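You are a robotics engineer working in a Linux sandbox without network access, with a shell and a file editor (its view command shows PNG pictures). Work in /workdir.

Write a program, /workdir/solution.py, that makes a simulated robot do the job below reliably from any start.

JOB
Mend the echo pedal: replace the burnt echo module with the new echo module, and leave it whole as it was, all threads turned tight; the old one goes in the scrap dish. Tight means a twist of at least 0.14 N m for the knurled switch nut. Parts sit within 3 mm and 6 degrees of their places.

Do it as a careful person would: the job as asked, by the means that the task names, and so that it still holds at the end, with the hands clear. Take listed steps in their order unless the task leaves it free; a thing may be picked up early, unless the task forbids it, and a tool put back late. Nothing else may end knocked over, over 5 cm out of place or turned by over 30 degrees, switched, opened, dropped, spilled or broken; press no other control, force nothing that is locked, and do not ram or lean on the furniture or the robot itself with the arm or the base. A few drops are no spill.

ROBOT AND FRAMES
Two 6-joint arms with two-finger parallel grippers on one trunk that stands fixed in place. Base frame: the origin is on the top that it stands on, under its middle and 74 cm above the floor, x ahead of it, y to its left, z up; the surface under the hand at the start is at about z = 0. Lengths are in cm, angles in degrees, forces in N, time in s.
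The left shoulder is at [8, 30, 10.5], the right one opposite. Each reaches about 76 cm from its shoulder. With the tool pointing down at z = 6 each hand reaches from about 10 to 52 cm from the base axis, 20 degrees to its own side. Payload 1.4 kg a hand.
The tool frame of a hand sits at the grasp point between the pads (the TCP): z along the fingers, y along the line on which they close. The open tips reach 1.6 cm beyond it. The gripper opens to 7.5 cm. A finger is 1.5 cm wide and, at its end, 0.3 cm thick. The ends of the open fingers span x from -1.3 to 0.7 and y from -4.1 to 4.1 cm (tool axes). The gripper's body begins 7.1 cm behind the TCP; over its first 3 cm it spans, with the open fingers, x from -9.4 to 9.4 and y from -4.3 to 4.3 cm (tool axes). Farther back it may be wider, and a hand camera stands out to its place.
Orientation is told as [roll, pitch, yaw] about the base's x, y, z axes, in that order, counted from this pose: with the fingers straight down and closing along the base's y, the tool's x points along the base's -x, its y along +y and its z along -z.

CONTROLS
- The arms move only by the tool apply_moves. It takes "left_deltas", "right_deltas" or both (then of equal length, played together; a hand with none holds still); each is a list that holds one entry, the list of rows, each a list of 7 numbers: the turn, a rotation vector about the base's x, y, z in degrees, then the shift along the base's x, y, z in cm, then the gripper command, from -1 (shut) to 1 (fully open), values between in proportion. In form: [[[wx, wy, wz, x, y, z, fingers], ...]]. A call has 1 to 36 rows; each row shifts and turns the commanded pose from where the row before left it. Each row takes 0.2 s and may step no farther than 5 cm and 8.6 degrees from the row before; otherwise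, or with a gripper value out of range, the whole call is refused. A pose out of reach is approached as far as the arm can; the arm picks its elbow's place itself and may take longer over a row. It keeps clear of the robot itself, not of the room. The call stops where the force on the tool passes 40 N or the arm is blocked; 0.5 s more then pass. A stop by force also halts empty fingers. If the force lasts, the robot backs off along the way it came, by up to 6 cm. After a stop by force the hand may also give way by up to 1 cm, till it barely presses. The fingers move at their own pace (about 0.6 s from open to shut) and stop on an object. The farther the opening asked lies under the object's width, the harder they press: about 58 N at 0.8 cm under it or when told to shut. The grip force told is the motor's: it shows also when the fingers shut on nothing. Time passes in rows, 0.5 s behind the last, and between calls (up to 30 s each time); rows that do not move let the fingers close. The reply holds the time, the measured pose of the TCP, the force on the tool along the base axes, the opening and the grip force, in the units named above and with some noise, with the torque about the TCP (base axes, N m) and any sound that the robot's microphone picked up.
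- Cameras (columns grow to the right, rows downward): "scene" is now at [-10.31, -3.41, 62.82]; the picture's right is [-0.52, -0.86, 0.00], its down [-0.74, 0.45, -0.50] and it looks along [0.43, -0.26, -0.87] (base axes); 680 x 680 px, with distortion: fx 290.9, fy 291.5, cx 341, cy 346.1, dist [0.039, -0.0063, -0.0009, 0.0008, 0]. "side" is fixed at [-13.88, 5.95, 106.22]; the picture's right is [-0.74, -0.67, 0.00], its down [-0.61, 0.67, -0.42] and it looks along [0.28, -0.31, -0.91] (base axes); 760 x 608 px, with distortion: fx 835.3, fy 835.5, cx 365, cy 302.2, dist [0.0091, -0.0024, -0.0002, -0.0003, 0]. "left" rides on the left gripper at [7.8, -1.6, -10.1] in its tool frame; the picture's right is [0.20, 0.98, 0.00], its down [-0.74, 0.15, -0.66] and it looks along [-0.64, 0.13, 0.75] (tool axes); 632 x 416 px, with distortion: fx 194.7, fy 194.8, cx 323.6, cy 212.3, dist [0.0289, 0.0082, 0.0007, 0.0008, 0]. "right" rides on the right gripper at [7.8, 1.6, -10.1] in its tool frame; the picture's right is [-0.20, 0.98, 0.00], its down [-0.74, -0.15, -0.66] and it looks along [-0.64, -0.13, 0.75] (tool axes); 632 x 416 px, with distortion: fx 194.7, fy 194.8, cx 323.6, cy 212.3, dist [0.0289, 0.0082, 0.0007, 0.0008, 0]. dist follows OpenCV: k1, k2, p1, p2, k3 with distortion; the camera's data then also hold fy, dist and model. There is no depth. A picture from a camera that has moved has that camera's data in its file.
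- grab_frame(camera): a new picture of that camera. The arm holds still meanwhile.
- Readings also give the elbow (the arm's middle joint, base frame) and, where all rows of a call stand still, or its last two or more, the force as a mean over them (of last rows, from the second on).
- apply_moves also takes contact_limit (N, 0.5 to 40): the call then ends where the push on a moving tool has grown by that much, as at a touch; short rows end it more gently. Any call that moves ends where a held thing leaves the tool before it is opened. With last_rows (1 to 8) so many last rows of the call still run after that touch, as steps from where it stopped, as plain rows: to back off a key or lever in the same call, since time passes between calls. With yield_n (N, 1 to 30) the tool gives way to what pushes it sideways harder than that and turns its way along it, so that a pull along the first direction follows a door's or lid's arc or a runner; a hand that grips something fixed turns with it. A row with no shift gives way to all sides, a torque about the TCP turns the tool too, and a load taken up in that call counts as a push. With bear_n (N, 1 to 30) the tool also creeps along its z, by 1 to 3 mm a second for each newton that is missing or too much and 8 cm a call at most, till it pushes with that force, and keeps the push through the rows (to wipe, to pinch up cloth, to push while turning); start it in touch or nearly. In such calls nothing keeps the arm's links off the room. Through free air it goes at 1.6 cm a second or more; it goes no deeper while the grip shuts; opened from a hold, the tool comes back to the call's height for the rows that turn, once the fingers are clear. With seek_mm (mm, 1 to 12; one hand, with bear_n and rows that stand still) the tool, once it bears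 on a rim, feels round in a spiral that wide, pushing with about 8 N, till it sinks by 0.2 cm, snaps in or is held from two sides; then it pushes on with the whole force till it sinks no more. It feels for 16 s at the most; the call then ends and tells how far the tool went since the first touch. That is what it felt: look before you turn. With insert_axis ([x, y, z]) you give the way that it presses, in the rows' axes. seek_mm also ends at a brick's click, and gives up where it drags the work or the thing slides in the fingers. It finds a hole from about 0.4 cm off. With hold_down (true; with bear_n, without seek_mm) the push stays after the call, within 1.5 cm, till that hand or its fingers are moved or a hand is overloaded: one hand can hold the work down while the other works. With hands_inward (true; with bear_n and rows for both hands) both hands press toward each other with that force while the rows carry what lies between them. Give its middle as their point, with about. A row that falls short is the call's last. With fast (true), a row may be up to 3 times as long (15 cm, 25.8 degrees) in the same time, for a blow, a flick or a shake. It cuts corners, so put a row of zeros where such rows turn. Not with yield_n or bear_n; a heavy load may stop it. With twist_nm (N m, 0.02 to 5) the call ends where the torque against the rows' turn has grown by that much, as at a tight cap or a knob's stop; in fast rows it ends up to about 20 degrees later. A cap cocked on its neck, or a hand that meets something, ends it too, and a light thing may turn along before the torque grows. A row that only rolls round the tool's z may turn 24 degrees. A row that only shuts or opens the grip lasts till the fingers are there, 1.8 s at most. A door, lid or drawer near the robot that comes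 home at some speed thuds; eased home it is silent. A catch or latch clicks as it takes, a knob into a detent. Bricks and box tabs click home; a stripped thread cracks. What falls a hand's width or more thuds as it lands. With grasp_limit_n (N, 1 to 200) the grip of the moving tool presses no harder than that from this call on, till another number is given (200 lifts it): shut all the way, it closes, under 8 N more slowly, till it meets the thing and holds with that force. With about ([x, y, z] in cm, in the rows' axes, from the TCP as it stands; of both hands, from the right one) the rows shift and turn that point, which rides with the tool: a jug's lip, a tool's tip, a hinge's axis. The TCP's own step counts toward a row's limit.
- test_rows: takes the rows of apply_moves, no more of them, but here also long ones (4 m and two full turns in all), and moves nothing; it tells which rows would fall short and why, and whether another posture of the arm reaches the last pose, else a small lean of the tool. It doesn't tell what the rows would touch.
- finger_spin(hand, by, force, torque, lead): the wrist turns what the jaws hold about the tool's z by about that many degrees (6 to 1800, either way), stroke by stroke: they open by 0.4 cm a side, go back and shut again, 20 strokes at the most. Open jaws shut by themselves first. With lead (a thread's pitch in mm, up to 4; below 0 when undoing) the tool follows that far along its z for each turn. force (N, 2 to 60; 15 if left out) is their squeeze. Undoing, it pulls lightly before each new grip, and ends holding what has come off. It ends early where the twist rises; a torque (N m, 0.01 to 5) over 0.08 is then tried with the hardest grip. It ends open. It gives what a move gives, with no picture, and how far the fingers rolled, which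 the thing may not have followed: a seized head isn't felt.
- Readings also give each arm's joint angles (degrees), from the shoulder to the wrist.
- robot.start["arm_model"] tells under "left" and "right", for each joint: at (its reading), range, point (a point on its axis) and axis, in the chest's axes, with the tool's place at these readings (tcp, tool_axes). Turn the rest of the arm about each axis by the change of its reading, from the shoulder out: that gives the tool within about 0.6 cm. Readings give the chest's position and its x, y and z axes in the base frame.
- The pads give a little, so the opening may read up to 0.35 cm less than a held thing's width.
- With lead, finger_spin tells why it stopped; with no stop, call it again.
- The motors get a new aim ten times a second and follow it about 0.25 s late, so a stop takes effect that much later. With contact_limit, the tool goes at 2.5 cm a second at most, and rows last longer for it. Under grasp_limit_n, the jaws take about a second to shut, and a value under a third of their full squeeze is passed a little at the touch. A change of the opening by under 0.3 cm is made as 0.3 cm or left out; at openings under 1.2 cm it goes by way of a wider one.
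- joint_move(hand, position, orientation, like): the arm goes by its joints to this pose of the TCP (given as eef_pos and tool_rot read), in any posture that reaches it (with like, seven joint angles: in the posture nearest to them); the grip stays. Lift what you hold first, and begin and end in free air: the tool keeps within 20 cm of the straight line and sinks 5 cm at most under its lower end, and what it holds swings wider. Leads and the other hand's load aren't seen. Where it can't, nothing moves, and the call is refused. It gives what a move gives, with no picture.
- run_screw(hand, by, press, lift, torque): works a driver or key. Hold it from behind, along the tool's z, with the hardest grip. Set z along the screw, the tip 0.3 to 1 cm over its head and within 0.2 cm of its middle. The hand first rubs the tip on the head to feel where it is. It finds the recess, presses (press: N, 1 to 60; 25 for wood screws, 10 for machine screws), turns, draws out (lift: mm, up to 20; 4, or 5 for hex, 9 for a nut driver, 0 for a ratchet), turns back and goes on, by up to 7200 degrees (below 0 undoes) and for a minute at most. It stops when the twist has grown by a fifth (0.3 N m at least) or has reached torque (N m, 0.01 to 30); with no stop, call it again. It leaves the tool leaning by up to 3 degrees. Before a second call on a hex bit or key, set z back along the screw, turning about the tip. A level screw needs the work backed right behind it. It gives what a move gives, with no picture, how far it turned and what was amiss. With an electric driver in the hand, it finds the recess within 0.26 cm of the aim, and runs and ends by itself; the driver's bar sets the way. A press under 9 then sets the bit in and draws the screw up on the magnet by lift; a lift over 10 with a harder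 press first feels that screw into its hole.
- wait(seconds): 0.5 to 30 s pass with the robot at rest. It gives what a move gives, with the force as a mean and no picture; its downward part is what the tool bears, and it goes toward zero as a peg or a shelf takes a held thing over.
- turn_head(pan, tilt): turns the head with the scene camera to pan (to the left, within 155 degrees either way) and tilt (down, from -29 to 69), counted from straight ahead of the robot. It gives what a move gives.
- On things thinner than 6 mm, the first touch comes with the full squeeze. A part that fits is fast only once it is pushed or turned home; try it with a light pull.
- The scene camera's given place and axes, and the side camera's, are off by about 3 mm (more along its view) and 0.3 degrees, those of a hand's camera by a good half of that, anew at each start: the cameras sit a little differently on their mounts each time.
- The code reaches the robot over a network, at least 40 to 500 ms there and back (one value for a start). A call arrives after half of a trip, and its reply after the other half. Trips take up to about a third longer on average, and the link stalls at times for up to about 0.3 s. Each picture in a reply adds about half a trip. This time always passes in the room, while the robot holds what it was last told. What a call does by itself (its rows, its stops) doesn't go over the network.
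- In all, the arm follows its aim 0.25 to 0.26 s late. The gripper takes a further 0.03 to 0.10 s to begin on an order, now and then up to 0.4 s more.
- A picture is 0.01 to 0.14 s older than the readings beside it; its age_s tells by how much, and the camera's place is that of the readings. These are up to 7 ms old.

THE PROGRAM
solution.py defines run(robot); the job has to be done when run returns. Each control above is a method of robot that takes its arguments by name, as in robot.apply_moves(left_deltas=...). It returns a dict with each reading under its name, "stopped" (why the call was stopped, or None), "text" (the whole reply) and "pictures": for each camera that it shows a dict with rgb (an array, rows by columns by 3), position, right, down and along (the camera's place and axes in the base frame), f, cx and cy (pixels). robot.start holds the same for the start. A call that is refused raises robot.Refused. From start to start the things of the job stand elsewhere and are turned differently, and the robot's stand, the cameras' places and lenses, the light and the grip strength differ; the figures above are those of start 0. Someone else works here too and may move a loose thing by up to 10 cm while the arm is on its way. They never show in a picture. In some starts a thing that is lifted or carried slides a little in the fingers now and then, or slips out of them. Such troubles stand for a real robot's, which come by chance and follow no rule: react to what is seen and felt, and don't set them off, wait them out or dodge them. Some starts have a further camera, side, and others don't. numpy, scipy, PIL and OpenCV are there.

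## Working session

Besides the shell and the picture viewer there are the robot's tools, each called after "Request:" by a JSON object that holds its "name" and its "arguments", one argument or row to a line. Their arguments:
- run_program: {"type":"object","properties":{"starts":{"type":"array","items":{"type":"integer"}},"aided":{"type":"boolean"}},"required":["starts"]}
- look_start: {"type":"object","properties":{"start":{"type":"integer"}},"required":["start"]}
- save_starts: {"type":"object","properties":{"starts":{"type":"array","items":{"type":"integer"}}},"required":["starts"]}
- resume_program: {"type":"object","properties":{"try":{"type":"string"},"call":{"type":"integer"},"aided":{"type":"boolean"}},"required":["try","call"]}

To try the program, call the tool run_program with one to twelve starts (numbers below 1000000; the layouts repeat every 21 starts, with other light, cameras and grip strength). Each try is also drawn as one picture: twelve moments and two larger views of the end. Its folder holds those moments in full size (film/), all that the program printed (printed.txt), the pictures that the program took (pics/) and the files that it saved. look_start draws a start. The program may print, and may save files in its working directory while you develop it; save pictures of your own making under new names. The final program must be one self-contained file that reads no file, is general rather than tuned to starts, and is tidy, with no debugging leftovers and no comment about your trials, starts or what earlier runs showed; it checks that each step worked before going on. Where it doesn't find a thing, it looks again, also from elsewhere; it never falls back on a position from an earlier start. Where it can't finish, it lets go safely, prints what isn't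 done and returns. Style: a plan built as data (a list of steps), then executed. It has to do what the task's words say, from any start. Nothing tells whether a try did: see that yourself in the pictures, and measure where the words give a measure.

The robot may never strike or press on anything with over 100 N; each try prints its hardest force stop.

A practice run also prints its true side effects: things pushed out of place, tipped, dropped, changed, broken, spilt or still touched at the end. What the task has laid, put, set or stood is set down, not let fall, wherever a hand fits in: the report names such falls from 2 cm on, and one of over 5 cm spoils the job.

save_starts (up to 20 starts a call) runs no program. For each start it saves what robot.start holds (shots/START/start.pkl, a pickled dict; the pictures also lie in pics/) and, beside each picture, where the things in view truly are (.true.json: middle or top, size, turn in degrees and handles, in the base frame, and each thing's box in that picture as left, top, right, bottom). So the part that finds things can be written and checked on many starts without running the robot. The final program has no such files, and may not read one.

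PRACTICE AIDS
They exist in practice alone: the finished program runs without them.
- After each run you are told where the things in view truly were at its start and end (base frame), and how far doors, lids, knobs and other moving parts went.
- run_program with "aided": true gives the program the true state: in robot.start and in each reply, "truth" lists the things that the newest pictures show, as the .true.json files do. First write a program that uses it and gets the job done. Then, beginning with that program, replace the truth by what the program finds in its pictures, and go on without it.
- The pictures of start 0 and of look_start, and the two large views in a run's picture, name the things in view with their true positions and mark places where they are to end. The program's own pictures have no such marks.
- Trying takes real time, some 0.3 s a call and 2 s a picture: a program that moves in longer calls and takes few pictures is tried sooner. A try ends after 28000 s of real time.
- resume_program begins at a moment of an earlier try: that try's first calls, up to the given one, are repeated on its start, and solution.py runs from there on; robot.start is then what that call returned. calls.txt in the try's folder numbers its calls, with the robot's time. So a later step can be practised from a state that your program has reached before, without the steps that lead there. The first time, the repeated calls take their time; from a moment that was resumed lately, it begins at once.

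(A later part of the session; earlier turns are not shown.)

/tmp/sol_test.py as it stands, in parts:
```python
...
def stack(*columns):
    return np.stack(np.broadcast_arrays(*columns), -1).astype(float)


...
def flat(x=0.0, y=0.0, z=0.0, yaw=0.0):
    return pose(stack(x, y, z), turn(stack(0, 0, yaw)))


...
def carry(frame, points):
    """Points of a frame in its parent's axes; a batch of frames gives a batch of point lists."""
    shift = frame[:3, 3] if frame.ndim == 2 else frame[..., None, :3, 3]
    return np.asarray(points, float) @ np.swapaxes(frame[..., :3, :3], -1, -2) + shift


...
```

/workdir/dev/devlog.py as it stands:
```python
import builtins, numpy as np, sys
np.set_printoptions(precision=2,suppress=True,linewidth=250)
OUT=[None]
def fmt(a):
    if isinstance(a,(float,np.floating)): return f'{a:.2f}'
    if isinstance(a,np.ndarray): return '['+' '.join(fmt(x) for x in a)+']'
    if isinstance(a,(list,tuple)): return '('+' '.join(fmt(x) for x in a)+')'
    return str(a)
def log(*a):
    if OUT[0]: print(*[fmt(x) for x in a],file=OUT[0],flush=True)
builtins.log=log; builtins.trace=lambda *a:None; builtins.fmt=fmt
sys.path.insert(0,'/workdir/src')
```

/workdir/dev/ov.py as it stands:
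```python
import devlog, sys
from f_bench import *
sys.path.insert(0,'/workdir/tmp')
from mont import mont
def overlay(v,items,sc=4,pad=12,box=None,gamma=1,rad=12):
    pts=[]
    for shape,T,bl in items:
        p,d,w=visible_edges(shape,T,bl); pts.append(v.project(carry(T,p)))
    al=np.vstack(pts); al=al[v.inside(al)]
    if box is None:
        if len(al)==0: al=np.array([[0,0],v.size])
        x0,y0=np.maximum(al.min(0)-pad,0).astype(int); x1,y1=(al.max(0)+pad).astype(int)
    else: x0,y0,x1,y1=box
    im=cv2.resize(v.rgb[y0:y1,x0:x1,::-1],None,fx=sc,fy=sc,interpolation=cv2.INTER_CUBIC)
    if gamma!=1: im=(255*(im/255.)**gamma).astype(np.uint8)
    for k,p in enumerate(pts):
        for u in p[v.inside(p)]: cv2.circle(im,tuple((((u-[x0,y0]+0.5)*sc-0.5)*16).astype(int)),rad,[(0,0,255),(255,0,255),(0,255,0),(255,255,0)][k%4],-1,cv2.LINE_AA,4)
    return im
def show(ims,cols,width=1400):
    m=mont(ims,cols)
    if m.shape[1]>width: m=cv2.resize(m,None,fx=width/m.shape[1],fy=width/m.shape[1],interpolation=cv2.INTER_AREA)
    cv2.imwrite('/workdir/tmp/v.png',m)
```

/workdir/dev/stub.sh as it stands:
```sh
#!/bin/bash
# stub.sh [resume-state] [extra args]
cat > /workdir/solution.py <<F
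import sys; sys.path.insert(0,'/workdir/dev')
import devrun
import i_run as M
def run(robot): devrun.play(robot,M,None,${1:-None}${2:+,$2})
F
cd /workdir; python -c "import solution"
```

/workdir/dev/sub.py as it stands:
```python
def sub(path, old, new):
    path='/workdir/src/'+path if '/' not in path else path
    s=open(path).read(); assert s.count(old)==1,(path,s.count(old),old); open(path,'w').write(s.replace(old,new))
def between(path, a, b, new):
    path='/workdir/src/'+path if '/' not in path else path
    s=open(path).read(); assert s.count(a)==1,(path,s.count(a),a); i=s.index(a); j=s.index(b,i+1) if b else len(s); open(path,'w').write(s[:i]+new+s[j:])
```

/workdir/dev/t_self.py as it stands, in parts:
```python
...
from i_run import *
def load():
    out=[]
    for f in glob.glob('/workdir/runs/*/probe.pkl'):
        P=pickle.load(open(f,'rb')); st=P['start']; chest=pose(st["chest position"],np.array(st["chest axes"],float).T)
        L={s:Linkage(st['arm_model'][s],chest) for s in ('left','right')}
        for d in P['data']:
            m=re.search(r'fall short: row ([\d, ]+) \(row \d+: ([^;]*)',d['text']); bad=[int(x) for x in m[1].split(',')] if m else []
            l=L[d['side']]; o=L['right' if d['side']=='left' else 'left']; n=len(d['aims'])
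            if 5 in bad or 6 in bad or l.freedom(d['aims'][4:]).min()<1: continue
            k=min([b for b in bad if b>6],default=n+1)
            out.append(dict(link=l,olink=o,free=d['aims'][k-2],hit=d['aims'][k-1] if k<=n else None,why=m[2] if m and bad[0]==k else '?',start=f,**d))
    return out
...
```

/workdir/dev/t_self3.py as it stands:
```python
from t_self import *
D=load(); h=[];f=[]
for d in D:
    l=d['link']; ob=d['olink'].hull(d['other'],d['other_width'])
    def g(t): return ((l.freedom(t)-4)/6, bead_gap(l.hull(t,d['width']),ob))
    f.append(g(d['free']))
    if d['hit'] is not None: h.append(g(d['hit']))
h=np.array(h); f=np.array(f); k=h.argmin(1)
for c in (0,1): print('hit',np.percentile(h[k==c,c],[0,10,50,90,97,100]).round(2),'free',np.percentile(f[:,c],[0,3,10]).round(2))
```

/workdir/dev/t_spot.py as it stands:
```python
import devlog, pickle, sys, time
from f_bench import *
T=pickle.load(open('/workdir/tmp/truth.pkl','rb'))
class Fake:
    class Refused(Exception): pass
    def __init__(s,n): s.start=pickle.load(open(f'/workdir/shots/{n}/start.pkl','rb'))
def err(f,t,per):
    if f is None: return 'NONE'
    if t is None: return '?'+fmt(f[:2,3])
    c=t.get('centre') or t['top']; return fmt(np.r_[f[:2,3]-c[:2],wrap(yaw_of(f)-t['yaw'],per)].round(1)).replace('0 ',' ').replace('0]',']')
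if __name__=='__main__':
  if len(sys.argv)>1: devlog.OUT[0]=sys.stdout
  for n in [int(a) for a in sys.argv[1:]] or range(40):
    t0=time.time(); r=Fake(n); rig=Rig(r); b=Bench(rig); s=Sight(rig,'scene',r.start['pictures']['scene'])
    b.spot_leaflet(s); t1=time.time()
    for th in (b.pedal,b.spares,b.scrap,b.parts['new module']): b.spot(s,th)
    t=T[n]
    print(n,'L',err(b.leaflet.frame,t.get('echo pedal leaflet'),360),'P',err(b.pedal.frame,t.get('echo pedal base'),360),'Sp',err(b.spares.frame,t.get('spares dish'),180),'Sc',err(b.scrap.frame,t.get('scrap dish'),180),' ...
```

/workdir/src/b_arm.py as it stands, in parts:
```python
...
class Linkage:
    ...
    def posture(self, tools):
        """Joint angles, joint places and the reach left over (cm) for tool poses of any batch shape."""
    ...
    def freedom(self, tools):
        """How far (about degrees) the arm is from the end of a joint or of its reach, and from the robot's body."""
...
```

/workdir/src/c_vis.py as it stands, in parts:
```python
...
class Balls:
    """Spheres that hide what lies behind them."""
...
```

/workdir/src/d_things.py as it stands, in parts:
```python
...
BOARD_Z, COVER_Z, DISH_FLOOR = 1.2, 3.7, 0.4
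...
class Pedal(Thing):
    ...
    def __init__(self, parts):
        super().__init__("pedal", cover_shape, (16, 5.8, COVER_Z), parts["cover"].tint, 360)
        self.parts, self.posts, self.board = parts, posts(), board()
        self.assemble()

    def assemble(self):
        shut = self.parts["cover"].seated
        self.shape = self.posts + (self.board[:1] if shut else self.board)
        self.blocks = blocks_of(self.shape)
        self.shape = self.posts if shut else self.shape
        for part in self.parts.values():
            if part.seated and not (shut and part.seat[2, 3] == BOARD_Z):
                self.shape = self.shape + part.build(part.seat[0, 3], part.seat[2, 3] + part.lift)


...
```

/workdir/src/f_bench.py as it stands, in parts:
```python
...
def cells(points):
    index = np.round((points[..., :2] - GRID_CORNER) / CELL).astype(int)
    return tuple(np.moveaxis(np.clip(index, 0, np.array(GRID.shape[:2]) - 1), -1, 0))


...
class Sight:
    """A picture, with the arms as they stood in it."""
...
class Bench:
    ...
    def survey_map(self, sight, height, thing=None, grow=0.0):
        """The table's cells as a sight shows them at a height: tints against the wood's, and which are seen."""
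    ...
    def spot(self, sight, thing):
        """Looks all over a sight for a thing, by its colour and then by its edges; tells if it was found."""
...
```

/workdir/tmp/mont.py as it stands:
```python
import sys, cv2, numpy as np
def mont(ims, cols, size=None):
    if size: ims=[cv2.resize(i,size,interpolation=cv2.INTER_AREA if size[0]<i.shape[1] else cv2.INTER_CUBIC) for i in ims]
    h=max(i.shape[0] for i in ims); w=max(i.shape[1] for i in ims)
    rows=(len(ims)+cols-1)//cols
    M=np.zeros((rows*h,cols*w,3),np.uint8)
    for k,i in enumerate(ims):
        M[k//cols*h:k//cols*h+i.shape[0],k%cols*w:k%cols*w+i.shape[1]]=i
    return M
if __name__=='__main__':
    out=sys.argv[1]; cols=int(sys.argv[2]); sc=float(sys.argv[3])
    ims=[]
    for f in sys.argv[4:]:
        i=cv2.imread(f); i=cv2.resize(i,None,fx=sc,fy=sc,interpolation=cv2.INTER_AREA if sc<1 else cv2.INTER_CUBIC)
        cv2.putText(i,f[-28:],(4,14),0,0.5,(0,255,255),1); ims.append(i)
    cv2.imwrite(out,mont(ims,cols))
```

```bash
cd /workdir/dev; python - <<'E'
from sub import *
sub('/workdir/dev/t_self.py',"l.freedom(d['aims'][4:]).min()<1","ends(l,d['aims'][4:]).min()<1")
sub('/workdir/dev/t_self.py',"def load():","def ends(l,t):\n    j=l.posture(t); return np.minimum(np.minimum(j['q']-l.range[:,0],l.range[:,1]-j['q']).min(-1),6*j['spare']-3)\ndef load():")
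E
python t_self3.py; time python t_plan.py 0 1 2 3 7 2>&1 | cut -c1-150
```

```text
hit [-2.89 -1.8  -0.83  0.07  0.51  1.64] free [-2.45 -1.44 -0.87]
hit [-3.65 -2.44 -1.35 -0.46 -0.12  0.63] free [-3.14 -1.87 -1.43]
0 [23.10 -24.90] -75.00
best right [-2.87 0.64 -3.64 -1.28 11.74 -33.30 -47.14] 7.11
best left [0.17 -30.84 0.94 -0.49 4.27 25.42 64.35] 6.40
best left [-19.91 -26.25 -2.00 0.83 -2.63 23.46 -35.87] 5.63
best right [45.74 159.96 -7.10 0.98 -2.10 -22.57 92.28] 3.69
best right [141.68 0.00 -0.09] 0.16
best right [-12.01 -8.81 -2.52 -1.44 4.85 -33.42 -84.11] 9.20
best right [164.58 -2.24 0.00] 0.23
  time 15.9
1 [13.10 -10.90] -133.00
best right [-45.29 11.30 -3.70 1.33 -5.32 -28.62 110.34] 6.51
best left [103.48 -6.60 1.69 -1.19 15.93 29.59 -53.78] 6.22
best right [101.76 18.10 -0.96 -1.03 18.28 1.63 29.22] 4.57
best right [-156.33 151.98 -7.10 0.06 -0.67 -24.37 95.88] 4.70
best right [-180.00 -1.90 -0.05] 0.09
best right [161.99 -21.64 -2.65 1.46 -10.35 -29.29 88.66] 8.98
best right [173.15 -5.22 0.00] 0.33
  time 16.8
2 [19.80 11.90] -31.00
best left [-23.52 -26.80 2.75 -0.85 22.80 22.39 30.99] 6.49
best left [-116.27 4.94 1.09 1.01 10.40 24.51 87.51] 4.95
best left [-120.05 7.71 -1.46 -0.72 16.55 26.29 90.79] 4.25
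best left [-15.11 150.57 -5.89 -1.43 27.03 4.34 147.51] 4.90
best left [23.76 -1.71 0.00] 0.09
best right [11.24 4.35 -1.15 -1.07 17.93 -15.76 -64.67] 4.87
best left [2.65 -3.43 0.00] 0.84
  time 15.6
3 [23.10 -16.60] -70.00
best right [13.74 6.20 -3.73 1.33 -14.66 -26.80 61.45] 6.50
best left [108.57 13.36 1.06 -0.66 20.35 20.91 48.68] 5.54
best left [53.35 -21.94 -1.75 -0.90 17.53 25.64 38.86] 5.25
best right [117.72 156.36 -7.10 -1.00 -11.23 -28.13 99.74] 4.31
best right [-152.36 -0.79 -0.07] 0.10
best right [37.06 9.23 -2.67 1.46 -11.21 -22.16 86.59] 7.63
best right [-140.33 -3.22 0.00] 0.22
  time 15.2
7 [13.70 13.10] -94.00
best left [-65.78 -0.89 3.64 1.04 -16.08 25.20 109.05] 6.67
best left [-68.64 14.56 1.50 1.14 -17.88 19.41 128.62] 5.55
best left [143.11 12.82 -1.32 0.96 -11.94 27.36 111.72] 4.68
best right [-171.97 152.31 -7.10 0.19 -17.71 -17.85 89.87] 5.60
best left [-66.02 0.67 0.45] 0.18
best right [178.88 -25.39 -2.66 1.44 -21.15 -23.54 89.95] 8.37
best left [-34.99 1.73 0.00] 1.43
  time 15.9
real	1m39.075s
user	1m51.736s
sys	0m2.651s
```

```bash
cd /workdir/dev; ls ../runs/036_start3/pics | tail -32 | tr '\n' ' '; cat > t_open.py <<'E'
from t_spot import *
import glob,json
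from ov import show
def picture(f):
    j=json.load(open(f[:-4]+'.json')); j['rgb']=cv2.imread(f)[...,::-1].copy(); return j
if __name__=='__main__':
    devlog.OUT[0]=sys.stdout
    for run,n,P,idx in (('036_start3',3,flat(23.1,-16.7,0,-72),-1),):
        r=Fake(n); rig=Rig(r); b=Bench(rig)
        for p in b.parts.values(): p.seated=p.name=='burnt module'
        b.pedal.assemble()
        f=sorted(glob.glob(f'/workdir/runs/{run}/pics/*scene.png'))[idx]; s=Sight(rig,'scene',picture(f))
        tints,seen=b.survey_map(s,1.2)
        pts=carry(P,stack(*np.meshgrid(np.linspace(-7,7,15),np.linspace(-2,2,5)),0).reshape(-1,3))
        print(tints[cells(pts)].reshape(5,15,2).transpose(2,0,1).round(1))
E
python t_open.py
```

```text
491_scene.json 491_scene.png 493_right.json 493_right.png 494_scene.json 494_scene.png 495_side.json 495_side.png 498_left.json 498_left.png 499_scene.json 499_scene.png 502_right.json 502_right.png 503_scene.json 503_scene.png 506_left.json 506_left.png 507_scene.json 507_scene.png 510_right.json 510_right.png 511_scene.json 511_scene.png 514_left.json 514_left.png 515_scene.json 515_scene.png 518_right.json 518_right.png 519_scene.json 519_scene.png [[[-0.4 -0.4 -0.6 -0.5 -0.3 -0.4 -0.6 -0.3 -0.4 -0.3 -0.3 -0.4 -0.4 -0.4 -0.3]
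  [-0.7 -0.4 -0.9 -0.8 -0.4 -0.6 -0.8 -0.4 -0.5 -0.2  0.   0.1 -0.5 -0.6 -0.4]
  [-0.5 -0.3 -0.8 -0.9 -0.5 -0.7 -0.8 -0.5 -0.3 -0.2  0.1 -0.  -0.3 -0.8 -0.6]
  [-0.7 -0.1 -0.3 -0.8 -0.4 -0.2 -0.8 -0.6 -0.2 -0.1  0.  -0.1 -0.4 -0.9 -0.4]
  [-0.8 -0.5 -0.3 -0.8 -0.5 -0.2 -0.6 -0.7 -0.3 -0.1  0.  -0.  -0.2 -0.7 -0.4]]

 [[ 0.1  0.   0.   0.1  0.1  0.2  0.   0.1  0.1  0.2  0.3  0.2  0.2  0.2  0.2]
  [-0.2 -0.1 -0.2 -0.1 -0.  -0.1 -0.1  0.   0.   0.  -0.  -0.   0.1  0.2  0.1]
  [-0.2 -0.2 -0.1 -0.2 -0.2 -0.1 -0.1 -0.2 -0.1 -0.3  0.1  0.2  0.3  0.9  0.9]
  [-0.2  0.1  0.1 -0.1 -0.1  0.1 -0.1 -0.2  0.2  0.1  0.1  0.3  0.3  0.9  0.9]
  [-0.1 -0.   0.2 -0.1 -0.   0.3 -0.  -0.1  0.2  0.2  0.1  0.2  0.1  0.3  0.6]]]
```

```bash
cd /workdir/dev; python - <<'E'
from sub import *
sub('d_things.py','''        shut = self.parts["cover"].seated
''','''        shut = self.parts["cover"].seated
        self.tint = self.parts["cover"].tint if shut else (-0.65, 0.08, 0.42)
''')
sub('d_things.py','''(16, 5.8, COVER_Z), parts["cover"].tint, 360)''','''(16, 5.8, COVER_Z), period=360)''')
E
cat > /tmp/a.py <<'E'
import sys; sys.path.insert(0,'/workdir/dev')
from t_open import *
devlog.OUT[0]=sys.stdout
r=Fake(3); rig=Rig(r); b=Bench(rig)
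for p in b.parts.values(): p.seated=p.name=='burnt module'
b.pedal.assemble()
for f in sorted(glob.glob(f'/workdir/runs/036_start3/pics/*.png'))[-17:]:
    s=Sight(rig,'scene',picture(f)); s.arms=Balls(np.array([[0,0,-99,1.]])); b.pedal.frame=None; print(f[-13:],end=' '); b.spot(s,b.pedal)
E
python /tmp/a.py | cut -c1-170; cd ..; dev/stub.sh
```

```text
490_right.png spot pedal ((0.87 515.60 [23.41 -18.08 0.11]))
491_scene.png spot pedal ((0.78 505.70 [23.45 -16.59 -0.29]))
493_right.png spot pedal ((0.86 517.20 [23.38 -18.13 0.12]))
494_scene.png spot pedal ((0.79 505.70 [23.46 -16.60 -0.31]))
/495_side.png spot pedal ()
/498_left.png spot pedal ()
499_scene.png spot pedal ((0.80 505.70 [23.48 -16.61 -0.34]))
502_right.png spot pedal ()
503_scene.png spot pedal ((0.79 506.00 [23.43 -16.57 -0.29]))
/506_left.png spot pedal ()
507_scene.png spot pedal ((0.80 505.70 [23.48 -16.61 -0.33]))
510_right.png spot pedal ()
511_scene.png spot pedal ((0.80 505.70 [23.48 -16.60 -0.34]))
/514_left.png spot pedal ()
515_scene.png spot pedal ((0.80 505.70 [23.49 -16.62 -0.35]))
518_right.png spot pedal ((0.86 514.80 [23.43 -18.11 0.11]))
519_scene.png spot pedal ((0.78 505.70 [23.46 -16.61 -0.32]))
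```

Request:
{"name": "run_program", "arguments": {
  "starts": [0,1,3,5,7,9],
  "aided": true
}}

```text
start 0: the program ran to its end; ended at 1255 s after 820 calls; force stops 0; side effects: none; picture: runs/038_start0/film.png
truly, at the start (base frame, cm): echo pedal base middle [23.1, -24.9, 2.7], turned -75.0 degrees; echo pedal cover middle [23.1, -24.9, 2.2], turned -75.0 degrees; new echo module middle [13.5, -3.0, 1.3], turned -99.0 degrees; knurled switch nut middle [24.7, -31.0, 4.1], turned -75.0 degrees; pedal knob middle [21.5, -18.9, 4.6], turned -75.0 degrees; pedal knob middle [22.3, -22.0, 4.6], turned -75.0 degrees; pedal knob middle [23.1, -25.1, 4.6], turned -75.0 degrees; scrap dish top [14.4, -46.0, 0.4], turned -113.0 degrees; patch lead middle [34.7, 30.9, 0.7]; power plug middle [46.7, 28.8, 0.9], turned -90.0 degrees; power plug middle [46.7, 32.8, 0.9], turned -90.0 degrees; power plug middle [46.7, 25.6, 0.9], turned -90.0 degrees; patch lead middle [34.7, 23.7, 0.7]; power plug middle [46.7, 36.0, 0.9], turned -90.0 degrees; patch lead tray middle [31.2, 30.8, 0.5], turned -90.0 degrees; patch lead middle [34.7, 38.1, 0.7]
truly, at the end (base frame, cm): echo pedal base middle [22.5, -24.8, 2.7], turned -78.0 degrees; echo pedal cover middle [22.5, -24.7, 2.1], turned -78.0 degrees; new echo module middle [23.1, -27.9, 2.1], turned -77.0 degrees; knurled switch nut middle [23.8, -31.0, 4.1], turned -117.0 degrees; pedal knob middle [21.1, -18.8, 4.6], turned -79.0 degrees; pedal knob middle [21.8, -21.9, 4.6], turned -78.0 degrees; pedal knob middle [22.5, -25.0, 4.6], turned -79.0 degrees; burnt echo module middle [14.4, -46.2, 1.3], turned -175.0 degrees; scrap dish top [14.4, -46.0, 0.4], turned -113.0 degrees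; patch plug middle [24.8, 40.0, 1.1], turned -90.0 degrees; scrap dish middle [14.4, -46.0, 0.7], turned -113.0 degrees; patch plug middle [24.8, 36.0, 1.1], turned -90.0 degrees; patch plug middle [24.8, 32.8, 1.1], turned -90.0 degrees; patch lead middle [34.7, 38.1, 0.7]; patch plug middle [24.8, 28.8, 1.1], turned -90.0 degrees; patch lead tray middle [31.2, 30.8, 0.5], turned -90.0 degrees
plug_in: the knob 1 does not stand right on its seat
done 1254.8

start 1: the program ran to its end; ended at 121 s after 62 calls; force stops 0; side effects: ep knob2 is still touched; picture: runs/038_start1/film.png
truly, at the start (base frame, cm): echo pedal base middle [13.1, -10.9, 2.7], turned -133.0 degrees; echo pedal cover middle [13.1, -10.9, 2.2], turned -133.0 degrees; new echo module middle [15.5, 9.5, 1.3], turned -96.0 degrees; knurled switch nut middle [8.8, -15.4, 4.1], turned -133.0 degrees; pedal knob middle [17.4, -6.4, 4.6], turned -133.0 degrees; pedal knob middle [15.2, -8.7, 4.6], turned -133.0 degrees; pedal knob middle [13.0, -11.0, 4.6], turned -133.0 degrees; scrap dish top [20.9, -41.7, 0.4], turned -111.0 degrees; patch lead middle [34.7, 33.7, 0.7]; power plug middle [46.7, 31.6, 0.9], turned -90.0 degrees; echo pedal leaflet middle [43.3, -24.4, 13.3], turned -76.0 degrees; power plug middle [46.7, 35.6, 0.9], turned -90.0 degrees; power plug middle [46.7, 38.8, 0.9], turned -90.0 degrees; patch lead middle [34.7, 40.9, 0.7]; patch plug middle [24.8, 31.6, 1.1], turned -90.0 degrees; patch lead tray middle [31.2, 40.8, 0.5], turned -90.0 degrees
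truly, at the end (base frame, cm): echo pedal base middle [13.1, -10.9, 2.7], turned -133.0 degrees; echo pedal cover middle [13.1, -10.9, 2.2], turned -133.0 degrees; new echo module middle [15.5, 9.5, 1.3], turned -96.0 degrees; knurled switch nut middle [8.8, -15.5, 4.1], turned -133.0 degrees; pedal knob middle [17.4, -6.4, 4.6], turned -133.0 degrees; pedal knob middle [15.2, -8.7, 4.6], turned -133.0 degrees; pedal knob middle [13.1, -11.1, 10.7], turned -134.0 degrees; scrap dish top [20.9, -41.7, 0.4], turned -111.0 degrees; spares dish middle [15.9, 9.4, 0.7], turned -96.0 degrees; echo pedal leaflet middle [43.3, -24.4, 13.3], turned -76.0 degrees; scrap dish middle [20.9, -41.7, 0.7], turned -111.0 degrees
park: no free way for the right hand
park: no free way for the right hand
put_aside: no free way for the right hand
park: no free way for the right hand
park: no free way for the right hand
put_aside: no free way for the right hand
park: no free way for the right hand
park: no free way for the right hand
put_aside: no free way for the right hand
GAVE UP 4 ('park', 'knob 3')

start 3: the program ran to its end; ended at 1313 s after 840 calls; force stops 0; side effects: none; picture: runs/038_start3/film.png
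truly, at the start (base frame, cm): echo pedal base middle [23.1, -16.6, 2.7], turned -70.0 degrees; echo pedal cover middle [23.1, -16.6, 2.2], turned -70.0 degrees; new echo module middle [18.5, 0.1, 1.3], turned -96.0 degrees; knurled switch nut middle [25.2, -22.6, 4.1], turned -70.0 degrees; pedal knob middle [21.0, -10.8, 4.6], turned -70.0 degrees; pedal knob middle [22.1, -13.8, 4.6], turned -70.0 degrees; pedal knob middle [23.2, -16.8, 4.6], turned -70.0 degrees; scrap dish top [14.4, -45.7, 0.4], turned -74.0 degrees; patch lead middle [34.7, 30.9, 0.7]; power plug middle [46.7, 28.8, 0.9], turned -90.0 degrees; echo pedal leaflet middle [43.5, -28.9, 13.3], turned -80.0 degrees; power plug middle [46.7, 32.8, 0.9], turned -90.0 degrees; power plug middle [46.7, 25.6, 0.9], turned -90.0 degrees; patch lead middle [34.7, 23.7, 0.7]; power plug middle [46.7, 36.0, 0.9], turned -90.0 degrees; patch lead tray middle [31.2, 30.8, 0.5], turned -90.0 degrees
truly, at the end (base frame, cm): echo pedal base middle [23.3, -16.6, 2.7], turned -70.0 degrees; echo pedal cover middle [23.4, -16.6, 2.2], turned -70.0 degrees; new echo module middle [24.3, -19.5, 2.1], turned -70.0 degrees; knurled switch nut middle [25.4, -22.5, 4.1], turned -14.0 degrees; pedal knob middle [21.2, -10.8, 4.6], turned -70.0 degrees; pedal knob middle [22.2, -13.8, 4.6], turned -71.0 degrees; pedal knob middle [23.3, -16.8, 4.6], turned -70.0 degrees; burnt echo module middle [14.4, -45.7, 1.3], turned 42.0 degrees; scrap dish top [14.4, -45.7, 0.4], turned -74.0 degrees; scrap dish middle [14.4, -45.7, 0.7], turned -74.0 degrees; patch plug middle [24.8, 40.0, 1.1], turned -90.0 degrees; patch plug middle [24.8, 36.0, 1.1], turned -90.0 degrees; patch plug middle [24.8, 32.8, 1.1], turned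 -90.0 degrees; patch lead middle [34.7, 38.1, 0.7]; patch plug middle [24.8, 28.8, 1.1], turned -90.0 degrees; patch lead tray middle [31.2, 30.8, 0.5], turned -90.0 degrees
plug_in: the right hand did not get to its goal
plug_in: the knob 1 does not stand right on its seat
done 1312.7

start 5: the program ran to its end; ended at 946 s after 631 calls; force stops 0; side effects: none; picture: runs/038_start5/film.png
truly, at the start (base frame, cm): echo pedal base middle [23.9, -15.9, 2.7], turned -112.0 degrees; echo pedal cover middle [23.9, -15.9, 2.2], turned -112.0 degrees; new echo module middle [18.5, 0.7, 1.3], turned -97.0 degrees; knurled switch nut middle [21.5, -21.7, 4.1], turned -112.0 degrees; pedal knob middle [26.3, -10.2, 4.6], turned -112.0 degrees; pedal knob middle [25.0, -13.1, 4.6], turned -112.0 degrees; pedal knob middle [23.8, -16.1, 4.6], turned -112.0 degrees; scrap dish top [16.4, -45.5, 0.4], turned -83.0 degrees; patch lead middle [34.7, 30.9, 0.7]; power plug middle [46.7, 28.8, 0.9], turned -90.0 degrees; power plug middle [46.7, 32.8, 0.9], turned -90.0 degrees; patch lead middle [34.7, 23.7, 0.7]; power plug middle [46.7, 25.6, 0.9], turned -90.0 degrees; patch lead tray middle [31.2, 30.8, 0.5], turned -90.0 degrees; echo pedal leaflet middle [43.8, -23.8, 13.3], turned -94.0 degrees; power plug middle [46.7, 36.0, 0.9], turned -90.0 degrees
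truly, at the end (base frame, cm): echo pedal base middle [23.7, -16.0, 2.7], turned -110.0 degrees; echo pedal cover middle [35.6, 12.5, 1.6], turned 10.0 degrees; new echo module middle [22.6, -18.9, 2.1], turned -110.0 degrees; pedal knob middle [31.1, 5.4, 0.8], turned -113.0 degrees; pedal knob middle [30.1, -0.8, 0.8], turned -90.0 degrees; pedal knob middle [14.8, -13.1, 0.8], turned -82.0 degrees; burnt echo module middle [16.1, -46.0, 1.3], turned -175.0 degrees; scrap dish top [16.4, -45.5, 0.4], turned -83.0 degrees; patch lead middle [34.7, 23.7, 0.7]; patch plug middle [24.8, 21.6, 1.1], turned -90.0 degrees; patch plug middle [24.8, 25.6, 1.1], turned -90.0 degrees; power plug middle [46.7, 21.6, 0.9], turned -90.0 degrees; patch plug middle [24.8, 40.0, 1.1], turned -90.0 degrees; patch plug middle [24.8, 36.0, 1.1], turned -90.0 degrees; power plug middle [46.7, 25.6, 0.9], turned -90.0 degrees; patch plug middle [24.8, 28.8, 1.1], turned -90.0 degrees
fit: the right hand was stopped: stopped in row 7 (right hand): the held thing left the tool; the commanded pose is now the measured one
fit: the cover does not go onto its seat
fit: the cover does not go onto its seat
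fit: the cover does not go onto its seat
fit: the cover is not where it was
fit: the cover does not go onto its seat
GAVE UP 16 ('fit', 'cover', 0.3)

start 7: the program ran to its end; ended at 1261 s after 889 calls; force stops 0; side effects: none; picture: runs/038_start7/film.png
truly, at the start (base frame, cm): echo pedal base middle [13.7, 13.1, 2.7], turned -94.0 degrees; echo pedal cover middle [13.7, 13.1, 2.2], turned -94.0 degrees; new echo module middle [16.1, 40.4, 1.3], turned -79.0 degrees; knurled switch nut middle [13.3, 6.8, 4.1], turned -94.0 degrees; pedal knob middle [14.2, 19.3, 4.6], turned -94.0 degrees; pedal knob middle [13.9, 16.1, 4.6], turned -94.0 degrees; pedal knob middle [13.7, 12.9, 4.6], turned -94.0 degrees; scrap dish top [14.1, -8.7, 0.4], turned -74.0 degrees; blue tour t-shirt middle [34.1, -38.7, 4.6], its own corners (two of the hem, then the upper outer ends) [[38.4, -28.8, 0.2], [36.5, -32.0, 0.2], [30.2, -29.0, 3.1], [31.5, -29.1, 0.4]], the middle of its top edge [32.0, -44.5, 7.9], 12% lying open; spares dish middle [16.5, 40.4, 0.7], turned -79.0 degrees; echo pedal leaflet middle [42.6, 8.9, 13.3], turned -98.0 degrees; masking tape roll middle [68.0, -23.0, 1.0], turned -90.0 degrees; copper wire spool middle [69.5, -44.0, 2.5], turned -70.0 degrees; patch plug middle [24.8, 61.6, 1.1], turned -90.0 degrees; scrap dish middle [14.1, -8.7, 0.7], turned -74.0 degrees; patch lead middle [34.7, 63.7, 0.7]
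truly, at the end (base frame, cm): echo pedal base middle [12.8, 13.4, 2.7], turned -105.0 degrees; echo pedal cover middle [12.9, 13.3, 2.1], turned -105.0 degrees; knurled switch nut middle [11.2, 7.3, 4.1], turned -72.0 degrees; pedal knob middle [14.4, 19.3, 4.6], turned -104.0 degrees; pedal knob middle [13.6, 16.3, 4.6], turned -103.0 degrees; pedal knob middle [12.8, 13.2, 4.6], turned -103.0 degrees; burnt echo module middle [15.4, -7.6, 1.3], turned -154.0 degrees; scrap dish top [14.1, -8.7, 0.4], turned -74.0 degrees; spares dish middle [16.5, 40.4, 0.7], turned -79.0 degrees; blue tour t-shirt middle [33.9, -39.1, 4.3], its own corners (two of the hem, then the upper outer ends) [[38.4, -28.8, 0.2], [36.5, -32.0, 0.2], [29.6, -29.0, 3.5], [31.6, -28.9, 0.3]], the middle of its top edge [31.8, -46.6, 6.0], 14% lying open; patch plug middle [24.8, 61.6, 1.1], turned -90.0 degrees; patch plug middle [24.8, 65.6, 1.1], turned -90.0 degrees; patch lead middle [34.7, 63.7, 0.7]; patch lead tray middle [31.2, 70.8, 0.5], turned -90.0 degrees; power plug middle [46.7, 61.6, 0.9], turned -90.0 degrees; power plug middle [46.7, 65.6, 0.9], turned -90.0 degrees
plug_in: the knob 2 is not where it was
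plug_in: the knob 2 does not stand right on its seat
done 1260.6

start 9: the program ran to its end; ended at 1468 s after 892 calls; force stops 0; side effects: none; picture: runs/038_start9/film.png
truly, at the start (base frame, cm): echo pedal base middle [16.4, 13.5, 2.7], turned -88.0 degrees; echo pedal cover middle [16.4, 13.5, 2.2], turned -88.0 degrees; new echo module middle [20.8, 35.0, 1.3], turned -82.0 degrees; knurled switch nut middle [16.6, 7.2, 4.1], turned -88.0 degrees; pedal knob middle [16.2, 19.7, 4.6], turned -88.0 degrees; pedal knob middle [16.3, 16.5, 4.6], turned -88.0 degrees; pedal knob middle [16.4, 13.3, 4.6], turned -88.0 degrees; scrap dish top [20.9, -13.1, 0.4], turned -93.0 degrees; echo pedal leaflet middle [43.0, 23.1, 13.3], turned -97.0 degrees; spares dish middle [21.2, 35.1, 0.7], turned -82.0 degrees; blue tour t-shirt middle [34.1, -43.7, 4.6], its own corners (two of the hem, then the upper outer ends) [[38.4, -33.8, 0.2], [36.5, -37.0, 0.2], [30.2, -34.0, 3.1], [31.5, -34.1, 0.4]], the middle of its top edge [32.0, -49.5, 7.9], 12% lying open; scrap dish middle [20.9, -13.1, 0.7], turned -93.0 degrees; patch plug middle [24.8, 56.6, 1.1], turned -90.0 degrees; masking tape roll middle [68.0, -28.0, 1.0], turned -90.0 degrees; patch lead middle [34.7, 58.7, 0.7]; patch plug middle [24.8, 60.6, 1.1], turned -90.0 degrees
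truly, at the end (base frame, cm): echo pedal base middle [16.0, 13.1, 2.7], turned -93.0 degrees; echo pedal cover middle [16.1, 13.0, 2.1], turned -93.0 degrees; new echo module middle [15.9, 10.0, 2.1], turned -94.0 degrees; knurled switch nut middle [15.7, 6.8, 4.1], turned -155.0 degrees; pedal knob middle [16.4, 19.3, 4.6], turned -97.0 degrees; pedal knob middle [16.2, 16.1, 4.6], turned -91.0 degrees; pedal knob middle [16.0, 12.9, 4.6], turned -93.0 degrees; burnt echo module middle [20.9, -13.2, 1.3], turned -176.0 degrees; scrap dish top [20.9, -13.1, 0.4], turned -93.0 degrees; spares dish middle [21.2, 35.1, 0.7], turned -82.0 degrees; blue tour t-shirt middle [34.1, -43.6, 4.6], its own corners (two of the hem, then the upper outer ends) [[38.4, -33.8, 0.2], [36.5, -37.0, 0.2], [30.2, -34.0, 3.1], [31.5, -34.1, 0.4]], the middle of its top edge [32.0, -49.5, 7.9], 12% lying open; patch plug middle [24.8, 60.6, 1.1], turned -90.0 degrees; patch plug middle [24.8, 63.8, 1.1], turned -90.0 degrees; patch lead middle [34.7, 58.7, 0.7]; patch plug middle [24.8, 67.8, 1.1], turned -90.0 degrees; patch lead tray middle [31.2, 65.8, 0.5], turned -90.0 degrees
plug_in: the knob 1 does not stand right on its seat
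plug_in: apply_moves was refused: row 1 steps farther than a row can; nothing moved
plug_in: the knob 2 is not where it was
done 1467.9
```

```bash
cd /workdir; ls -la --time-style=full-iso runs/038*/state0.pkl runs/038*/out.txt | cut -c30-
```

```text
417 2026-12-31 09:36:55.231484083 +0000 runs/038_start0/out.txt
649 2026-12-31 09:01:39.965356689 +0000 runs/038_start0/state0.pkl
736 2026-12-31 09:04:32.619413082 +0000 runs/038_start1/out.txt
589 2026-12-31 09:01:25.207833759 +0000 runs/038_start1/state0.pkl
254 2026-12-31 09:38:46.611488154 +0000 runs/038_start3/out.txt
586 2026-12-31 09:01:23.582133485 +0000 runs/038_start3/state0.pkl
524 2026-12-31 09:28:32.553646471 +0000 runs/038_start5/out.txt
584 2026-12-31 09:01:40.203510225 +0000 runs/038_start5/state0.pkl
655 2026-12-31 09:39:28.148741195 +0000 runs/038_start7/out.txt
802 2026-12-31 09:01:25.527842459 +0000 runs/038_start7/state0.pkl
928 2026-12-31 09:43:28.572540694 +0000 runs/038_start9/out.txt
793 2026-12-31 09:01:26.255406270 +0000 runs/038_start9/state0.pkl
```

```bash
cd /workdir; cat > dev/w.sh <<'E'
#!/bin/bash
# w.sh RUN_START from to [exclude] [width]
f=/workdir/runs/${1%_*}_start${1#*_}/out.txt
awk -v a=$2 -v b=$3 '$1>=a && $1<=b' $f | grep -v -E " (${4:-route|STATE|mount|settled}) " | sed 's/abs err.*//; s/\(measure .*\]\) \[.*/\1/' | cut -c1-${5:-170}
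E
chmod +x dev/w.sh; grep -n -E "TROUBLE|!!" runs/038_start*/out.txt | grep -v -E "heard: (pop|snap)\)" | cut -c15-230; dev/w.sh 038_1 55 62 "STATE|mount" | head -12
```

```text
0/out.txt:567:605    !! apply_moves (stopped in row 21 (right hand): the torque grew by the amount asked; the commanded pose is now the measured one)
0/out.txt:650:670 TROUBLE plug_in the knob 1 does not stand right on its seat
1/out.txt:65:50 TROUBLE park no free way for the right hand
1/out.txt:68:52 TROUBLE park no free way for the right hand
1/out.txt:71:54 TROUBLE put_aside no free way for the right hand
1/out.txt:74:54 TROUBLE park no free way for the right hand
1/out.txt:77:56 TROUBLE park no free way for the right hand
1/out.txt:80:58 TROUBLE put_aside no free way for the right hand
1/out.txt:83:58 TROUBLE park no free way for the right hand
1/out.txt:86:60 TROUBLE park no free way for the right hand
1/out.txt:89:62 TROUBLE put_aside no free way for the right hand
3/out.txt:342:371    !! apply_moves (right hand out of reach, approached as far as the arm can: row 7 (row 7: the arm would meet the robot's body; short by 1.0 cm and 1.0 degrees))
3/out.txt:343:371 TROUBLE plug_in the right hand did not get to its goal
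3/out.txt:569:610    !! apply_moves (stopped in row 14 (right hand): the torque grew by the amount asked; the commanded pose is now the measured one)
3/out.txt:660:678 TROUBLE plug_in the knob 1 does not stand right on its seat
5/out.txt:402:425    !! apply_moves (stopped in row 7 (right hand): the held thing left the tool; the commanded pose is now the measured one)
5/out.txt:403:425 TROUBLE fit the right hand was stopped: stopped in row 7 (right hand): the held thing left the tool; the commanded pose is now the measured one
5/out.txt:467:479 TROUBLE fit the cover does not go onto its seat
5/out.txt:513:531 TROUBLE fit the cover does not go onto its seat
5/out.txt:539:552 TROUBLE fit the cover does not go onto its seat
5/out.txt:589:600 TROUBLE fit the cover is not where it was
5/out.txt:615:620 TROUBLE fit the cover does not go onto its seat
7/out.txt:609:670    !! apply_moves (stopped in row 8 (right hand): the torque grew by the amount asked; the commanded pose is now the measured one)
7/out.txt:719:762 TROUBLE plug_in the knob 2 is not where it was
7/out.txt:760:786 TROUBLE plug_in the knob 2 does not stand right on its seat
9/out.txt:580:635    !! apply_moves (stopped in row 10 (right hand): the torque grew by the amount asked; the commanded pose is now the measured one)
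9/out.txt:662:694 TROUBLE plug_in the knob 1 does not stand right on its seat
9/out.txt:768:768 TROUBLE plug_in apply_moves was refused: row 1 steps farther than a row can; nothing moved
9/out.txt:771:773 TROUBLE plug_in the knob 2 is not where it was
56 place knob 3 [25.23 -0.80 45.29] 2.57
56 route right [11.48 3.65 -10.47 0.28] 1.46
56 TROUBLE park no free way for the right hand
58 place knob 3 [24.74 -0.88 40.93] 2.56
58 route right [12.03 3.48 -8.80 0.30] 1.53
58 TROUBLE put_aside no free way for the right hand
58 place knob 3 [25.44 -0.86 46.90] 2.59
58 route right [12.06 2.60 -7.27 0.23] 1.54
58 TROUBLE park no free way for the right hand
60 place knob 3 [25.20 -0.69 46.29] 2.56
60 route right [12.90 3.48 -1.59 -0.01] 1.59
60 TROUBLE park no free way for the right hand
```

```bash
cd /workdir; dev/w.sh 038_1 19 50 "STATE|mount|settled|touch" | cut -c1-150| grep -v measure;  echo; dev/w.sh 038_0 640 690 "route|STATE|mount|settled|measure|touch|shut"; echo; dev/w.sh 038_3 655 680 "route|STATE|mount|settled|measure|touch|shut"
```

```text
19 == pull_off knob 3
19 best left [154.39 5.91 2.82 -0.66 26.98 24.78 -1.63] 6.43
19 route right [9.29 0.00 0.00 0.00] 0.00
29 holding right [0.25 1.62 20.16] [-0.24 -0.02 -0.08 0.62 0.46 -0.21]
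29 route left [9.95 8.19 -18.00 -0.31] 0.00
46 shut knob 3 1.56 1.70
47    !! apply_moves (heard: pop)
47 pull [0.16 0.07 -0.25 -0.11 -0.26 0.33] 2.26 [-3.40 5.90 -2.00] 1.56
47 == park knob 3
50 place knob 3 [25.03 -0.79 45.20] 2.56
50 route right [9.06 3.90 -2.06 -0.10] 1.37
50 TROUBLE park no free way for the right hand

641 pointer 0.61 4.00 -3.46
648 pointer 0.61 -6.00 -1.19
650 pointer 0.58 0.00 -0.43
650    TRUTH observe knob 1 believed [0.22 -0.24 2.35 0.36 -0.93 -0.35] true [0.39 -0.09 2.50 6.00] tilt 6 
653 pointer 0.58 0.00 0.06
653    TRUTH observe knob 1 believed [-0.01 -0.12 1.46 -0.26 -0.22 0.21] true [0.11 0.07 1.60 6.00] tilt 8 
656 pointer 0.58 0.00 -0.36
656    TRUTH observe knob 1 believed [0.08 -0.01 1.19 0.16 -0.22 -0.48] true [0.23 0.14 1.30 6.00] tilt 8 
662 pointer 0.59 -2.00 1.39
662    TRUTH observe knob 1 believed [0.01 -0.06 0.57 0.44 0.21 -0.97] true [0.13 0.16 0.70 6.00] tilt 8 
662 borne [0.01 -0.06 0.57 0.44 0.21 -0.97] [-2.80 -0.80 1.30]
666 pointer 0.58 -2.00 2.58
666    TRUTH observe knob 1 believed [-0.05 -0.13 0.22 -1.22 0.53 -1.06] true [0.07 -0.02 0.30 6.00] tilt 9 
666 borne [-0.05 -0.13 0.22 -1.22 0.53 -1.06] [-0.50 -0.50 5.70]
670 gauge knob 1 0.94 56.00 [0.03 -0.04 0.07 0.02 0.03 0.00] was 0.00
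670    TRUTH seat knob 1 believed [0.00 0.00 0.07 0.00 0.00 0.00] true [0.05 -0.12 0.10 5.00] tilt 0 
670 pointer 0.47 2.00 3.20
670 askew 5.20
670 TROUBLE plug_in the knob 1 does not stand right on its seat
671 best right [165.20 -3.09 0.00] 0.29
687 pointer 0.63 12.00 -4.09
689 pointer 0.62 6.00 -5.72
689    TRUTH observe knob 1 believed [-0.11 -0.07 2.52 0.16 0.22 0.68] true [-0.17 -0.18 2.50 0.00] tilt 0 

656 pointer 0.78 4.00 -3.41
656    TRUTH observe knob 1 believed [-0.06 0.01 1.22 0.26 -0.12 0.58] true [0.07 -0.00 1.30 4.00] tilt 0 
662 pointer 0.67 2.00 -3.62
662    TRUTH observe knob 1 believed [0.10 -0.26 0.87 -0.41 -0.16 -1.68] true [0.20 -0.26 1.00 4.00] tilt 0 
662 borne [0.10 -0.26 0.87 -0.41 -0.16 -1.68] [0.60 0.90 5.20]
665 pointer 0.64 4.00 -4.03
665    TRUTH observe knob 1 believed [0.27 -0.30 0.87 -0.33 -0.23 -0.38] true [0.39 -0.32 1.00 5.00] tilt 0 
665 borne [0.27 -0.30 0.87 -0.33 -0.23 -0.38] [-0.40 0.20 6.30]
668 pointer 0.65 4.00 -4.23
668    TRUTH observe knob 1 believed [0.18 -0.32 0.88 -0.46 0.21 -0.61] true [0.29 -0.29 1.00 5.00] tilt 1 
668 borne [0.18 -0.32 0.88 -0.46 0.21 -0.61] [0.70 0.10 5.00]
674 pointer 0.72 6.00 -2.56
674    TRUTH observe knob 1 believed [-0.07 -0.03 -0.02 -0.36 0.52 2.76] true [0.04 -0.10 0.10 5.00] tilt 1 
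674 borne [-0.07 -0.03 -0.02 -0.36 0.52 2.76] [1.10 2.70 7.20]
678 gauge knob 1 0.88 55.50 [-0.04 -0.02 -0.02 0.01 -0.04 0.00] was 0.00
678    TRUTH seat knob 1 believed [0.00 0.00 0.00 0.00 0.00 0.00] true [0.04 -0.10 0.10 5.00] tilt 0 
678 pointer 0.37 12.00 -5.04
678 askew 6.96
678 TROUBLE plug_in the knob 1 does not stand right on its seat
679 best right [118.87 -5.27 0.00] 0.34
```

```bash
cd /workdir; dev/w.sh 038_5 410 482 "route|STATE|mount|settled|touch|shut" 150
```

```text
413 measure right cover 1.00 212 0.76 [0.05 0.05 0.13 0.16 -0.14 -0.13]
418 measure right cover 0.98 176 1.50 [-0.08 0.03 0.01 0.13 -0.12 -0.02]
424 measure right cover 0.99 139 1.48 [0.03 0.01 0.16 0.14 0.30 -0.18]
425    !! apply_moves (stopped in row 7 (right hand): the held thing left the tool; the commanded pose is now the measured one)
425 TROUBLE fit the right hand was stopped: stopped in row 7 (right hand): the held thing left the tool; the commanded pose is now the measured one
427 spot cover ()
428 spot cover ()
429 spot cover ()
432 spot cover ()
433 spot cover ((0.68 284.80 [17.24 7.93 0.66]) (0.67 284.80 [17.41 8.24 0.39]))
433 best right [180.00 -1.60 -0.08] 0.25
436 measure right cover 0.73 210 4.46 [0.35 -0.28 0.59 -0.89 -0.44 -1.62]
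436 measure right cover 0.73 210 4.24 [0.35 -0.28 0.59 -0.90 -0.42 -1.62]
439 measure right cover 0.74 212 1.84 [0.04 -0.03 0.11 -0.12 -0.33 -0.05]
439 measure right cover 0.75 212 1.68 [0.04 -0.04 0.11 -0.14 -0.33 -0.05]
444 measure right cover 0.80 212 5.26 [-0.12 0.08 0.15 -0.06 0.12 -0.18]
450 measure right cover 0.74 187 7.15 [-0.03 0.02 0.32 0.13 -0.44 -0.55]
450 measure right cover 0.80 185 2.78 [-0.05 0.21 0.30 4.67 0.11 -0.51]
452 measure right cover 0.74 216 0.29 [-0.02 -0.00 0.01 0.17 0.15 0.02]
452 measure right cover 0.77 185 1.76 [-0.05 0.21 -0.02 5.10 0.78 -0.03]
452 measure right pedal 0.79 402 8.66 [0.46 -0.04 -0.54 -0.60 -1.08 -0.19]
452    TRUTH observe cover believed [-0.73 6.96 7.30 -0.00 1.62 0.01] true [-0.57 7.07 7.25 180.00] tilt 5 
456 measure right cover 0.71 186 0.80 [-0.01 0.01 -0.01 0.08 0.34 0.02]
456 measure right cover 0.79 185 1.58 [-0.04 0.21 -0.04 4.64 0.89 -0.02]
456    TRUTH observe cover believed [-0.02 0.30 5.36 4.59 0.79 -0.19] true [-0.01 0.32 5.45 180.00] tilt 5 
459 measure right cover 0.81 184 0.22 [0.01 -0.01 0.01 0.09 -0.16 0.00]
459    TRUTH observe cover believed [0.05 0.06 2.19 0.20 0.05 -0.16] true [-0.11 0.28 2.35 180.00] tilt 1 
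467 measure right cover 0.36 183 2.19 [0.06 0.01 0.00 -0.07 0.05 -0.13]
467 measure right cover 0.68 210 1.87 [0.27 -0.05 0.05 -1.61 -3.57 0.80]
467    TRUTH observe cover believed [0.18 -0.06 1.23 -1.64 -3.68 0.79] true [-0.11 0.28 1.45 -179.00] tilt 4 
467 borne [0.18 -0.06 1.23 -1.64 -3.68 0.79] [0.80 0.10 4.00]
470 measure right cover 0.38 212 4.99 [0.08 0.01 0.01 -0.03 0.02 -0.55]
470 measure right cover 0.67 208 2.72 [0.33 -0.09 0.10 -2.37 -3.79 0.27]
470    TRUTH observe cover believed [0.28 -0.02 1.30 -2.39 -3.87 0.41] true [-0.14 0.37 1.45 180.00] tilt 4 
470 borne [0.28 -0.02 1.30 -2.39 -3.87 0.41] [0.70 -0.80 3.50]
473 measure right cover 0.34 211 4.74 [-0.01 0.03 0.02 0.29 -0.16 -0.79]
473 measure right cover 0.83 211 0.96 [-0.11 -0.04 -0.03 -0.83 -4.20 -0.16]
473    TRUTH observe cover believed [-0.03 0.01 1.23 -0.95 -4.37 0.07] true [-0.24 0.34 1.45 180.00] tilt 4 
473 borne [-0.03 0.01 1.23 -0.95 -4.37 0.07] [0.40 -0.30 3.60]
476 measure right cover 0.38 214 5.83 [0.06 0.00 0.01 -0.21 -0.10 -0.72]
476 measure right cover 0.83 213 1.38 [0.20 -0.01 0.02 -0.20 -4.26 -0.05]
476    TRUTH observe cover believed [0.17 -0.09 1.24 -0.36 -4.17 0.23] true [-0.07 0.19 1.45 180.00] tilt 3 
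476 borne [0.17 -0.09 1.24 -0.36 -4.17 0.23] [-1.10 0.60 4.00]
479 measure right cover 0.37 213 5.65 [0.03 -0.00 0.02 -0.12 -0.03 -0.83]
479 measure right cover 0.56 184 17.90 [1.03 -0.08 0.20 -0.50 -2.81 0.99]
479    TRUTH observe cover believed [1.13 -0.19 1.47 -0.49 -3.11 1.24] true [0.12 0.26 1.45 180.00] tilt 4 
479 borne [1.13 -0.19 1.47 -0.49 -3.11 1.24] [-1.50 -0.90 3.50]
479 TROUBLE fit the cover does not go onto its seat
481 place cover [14.72 13.45 2.05] 4.81
```

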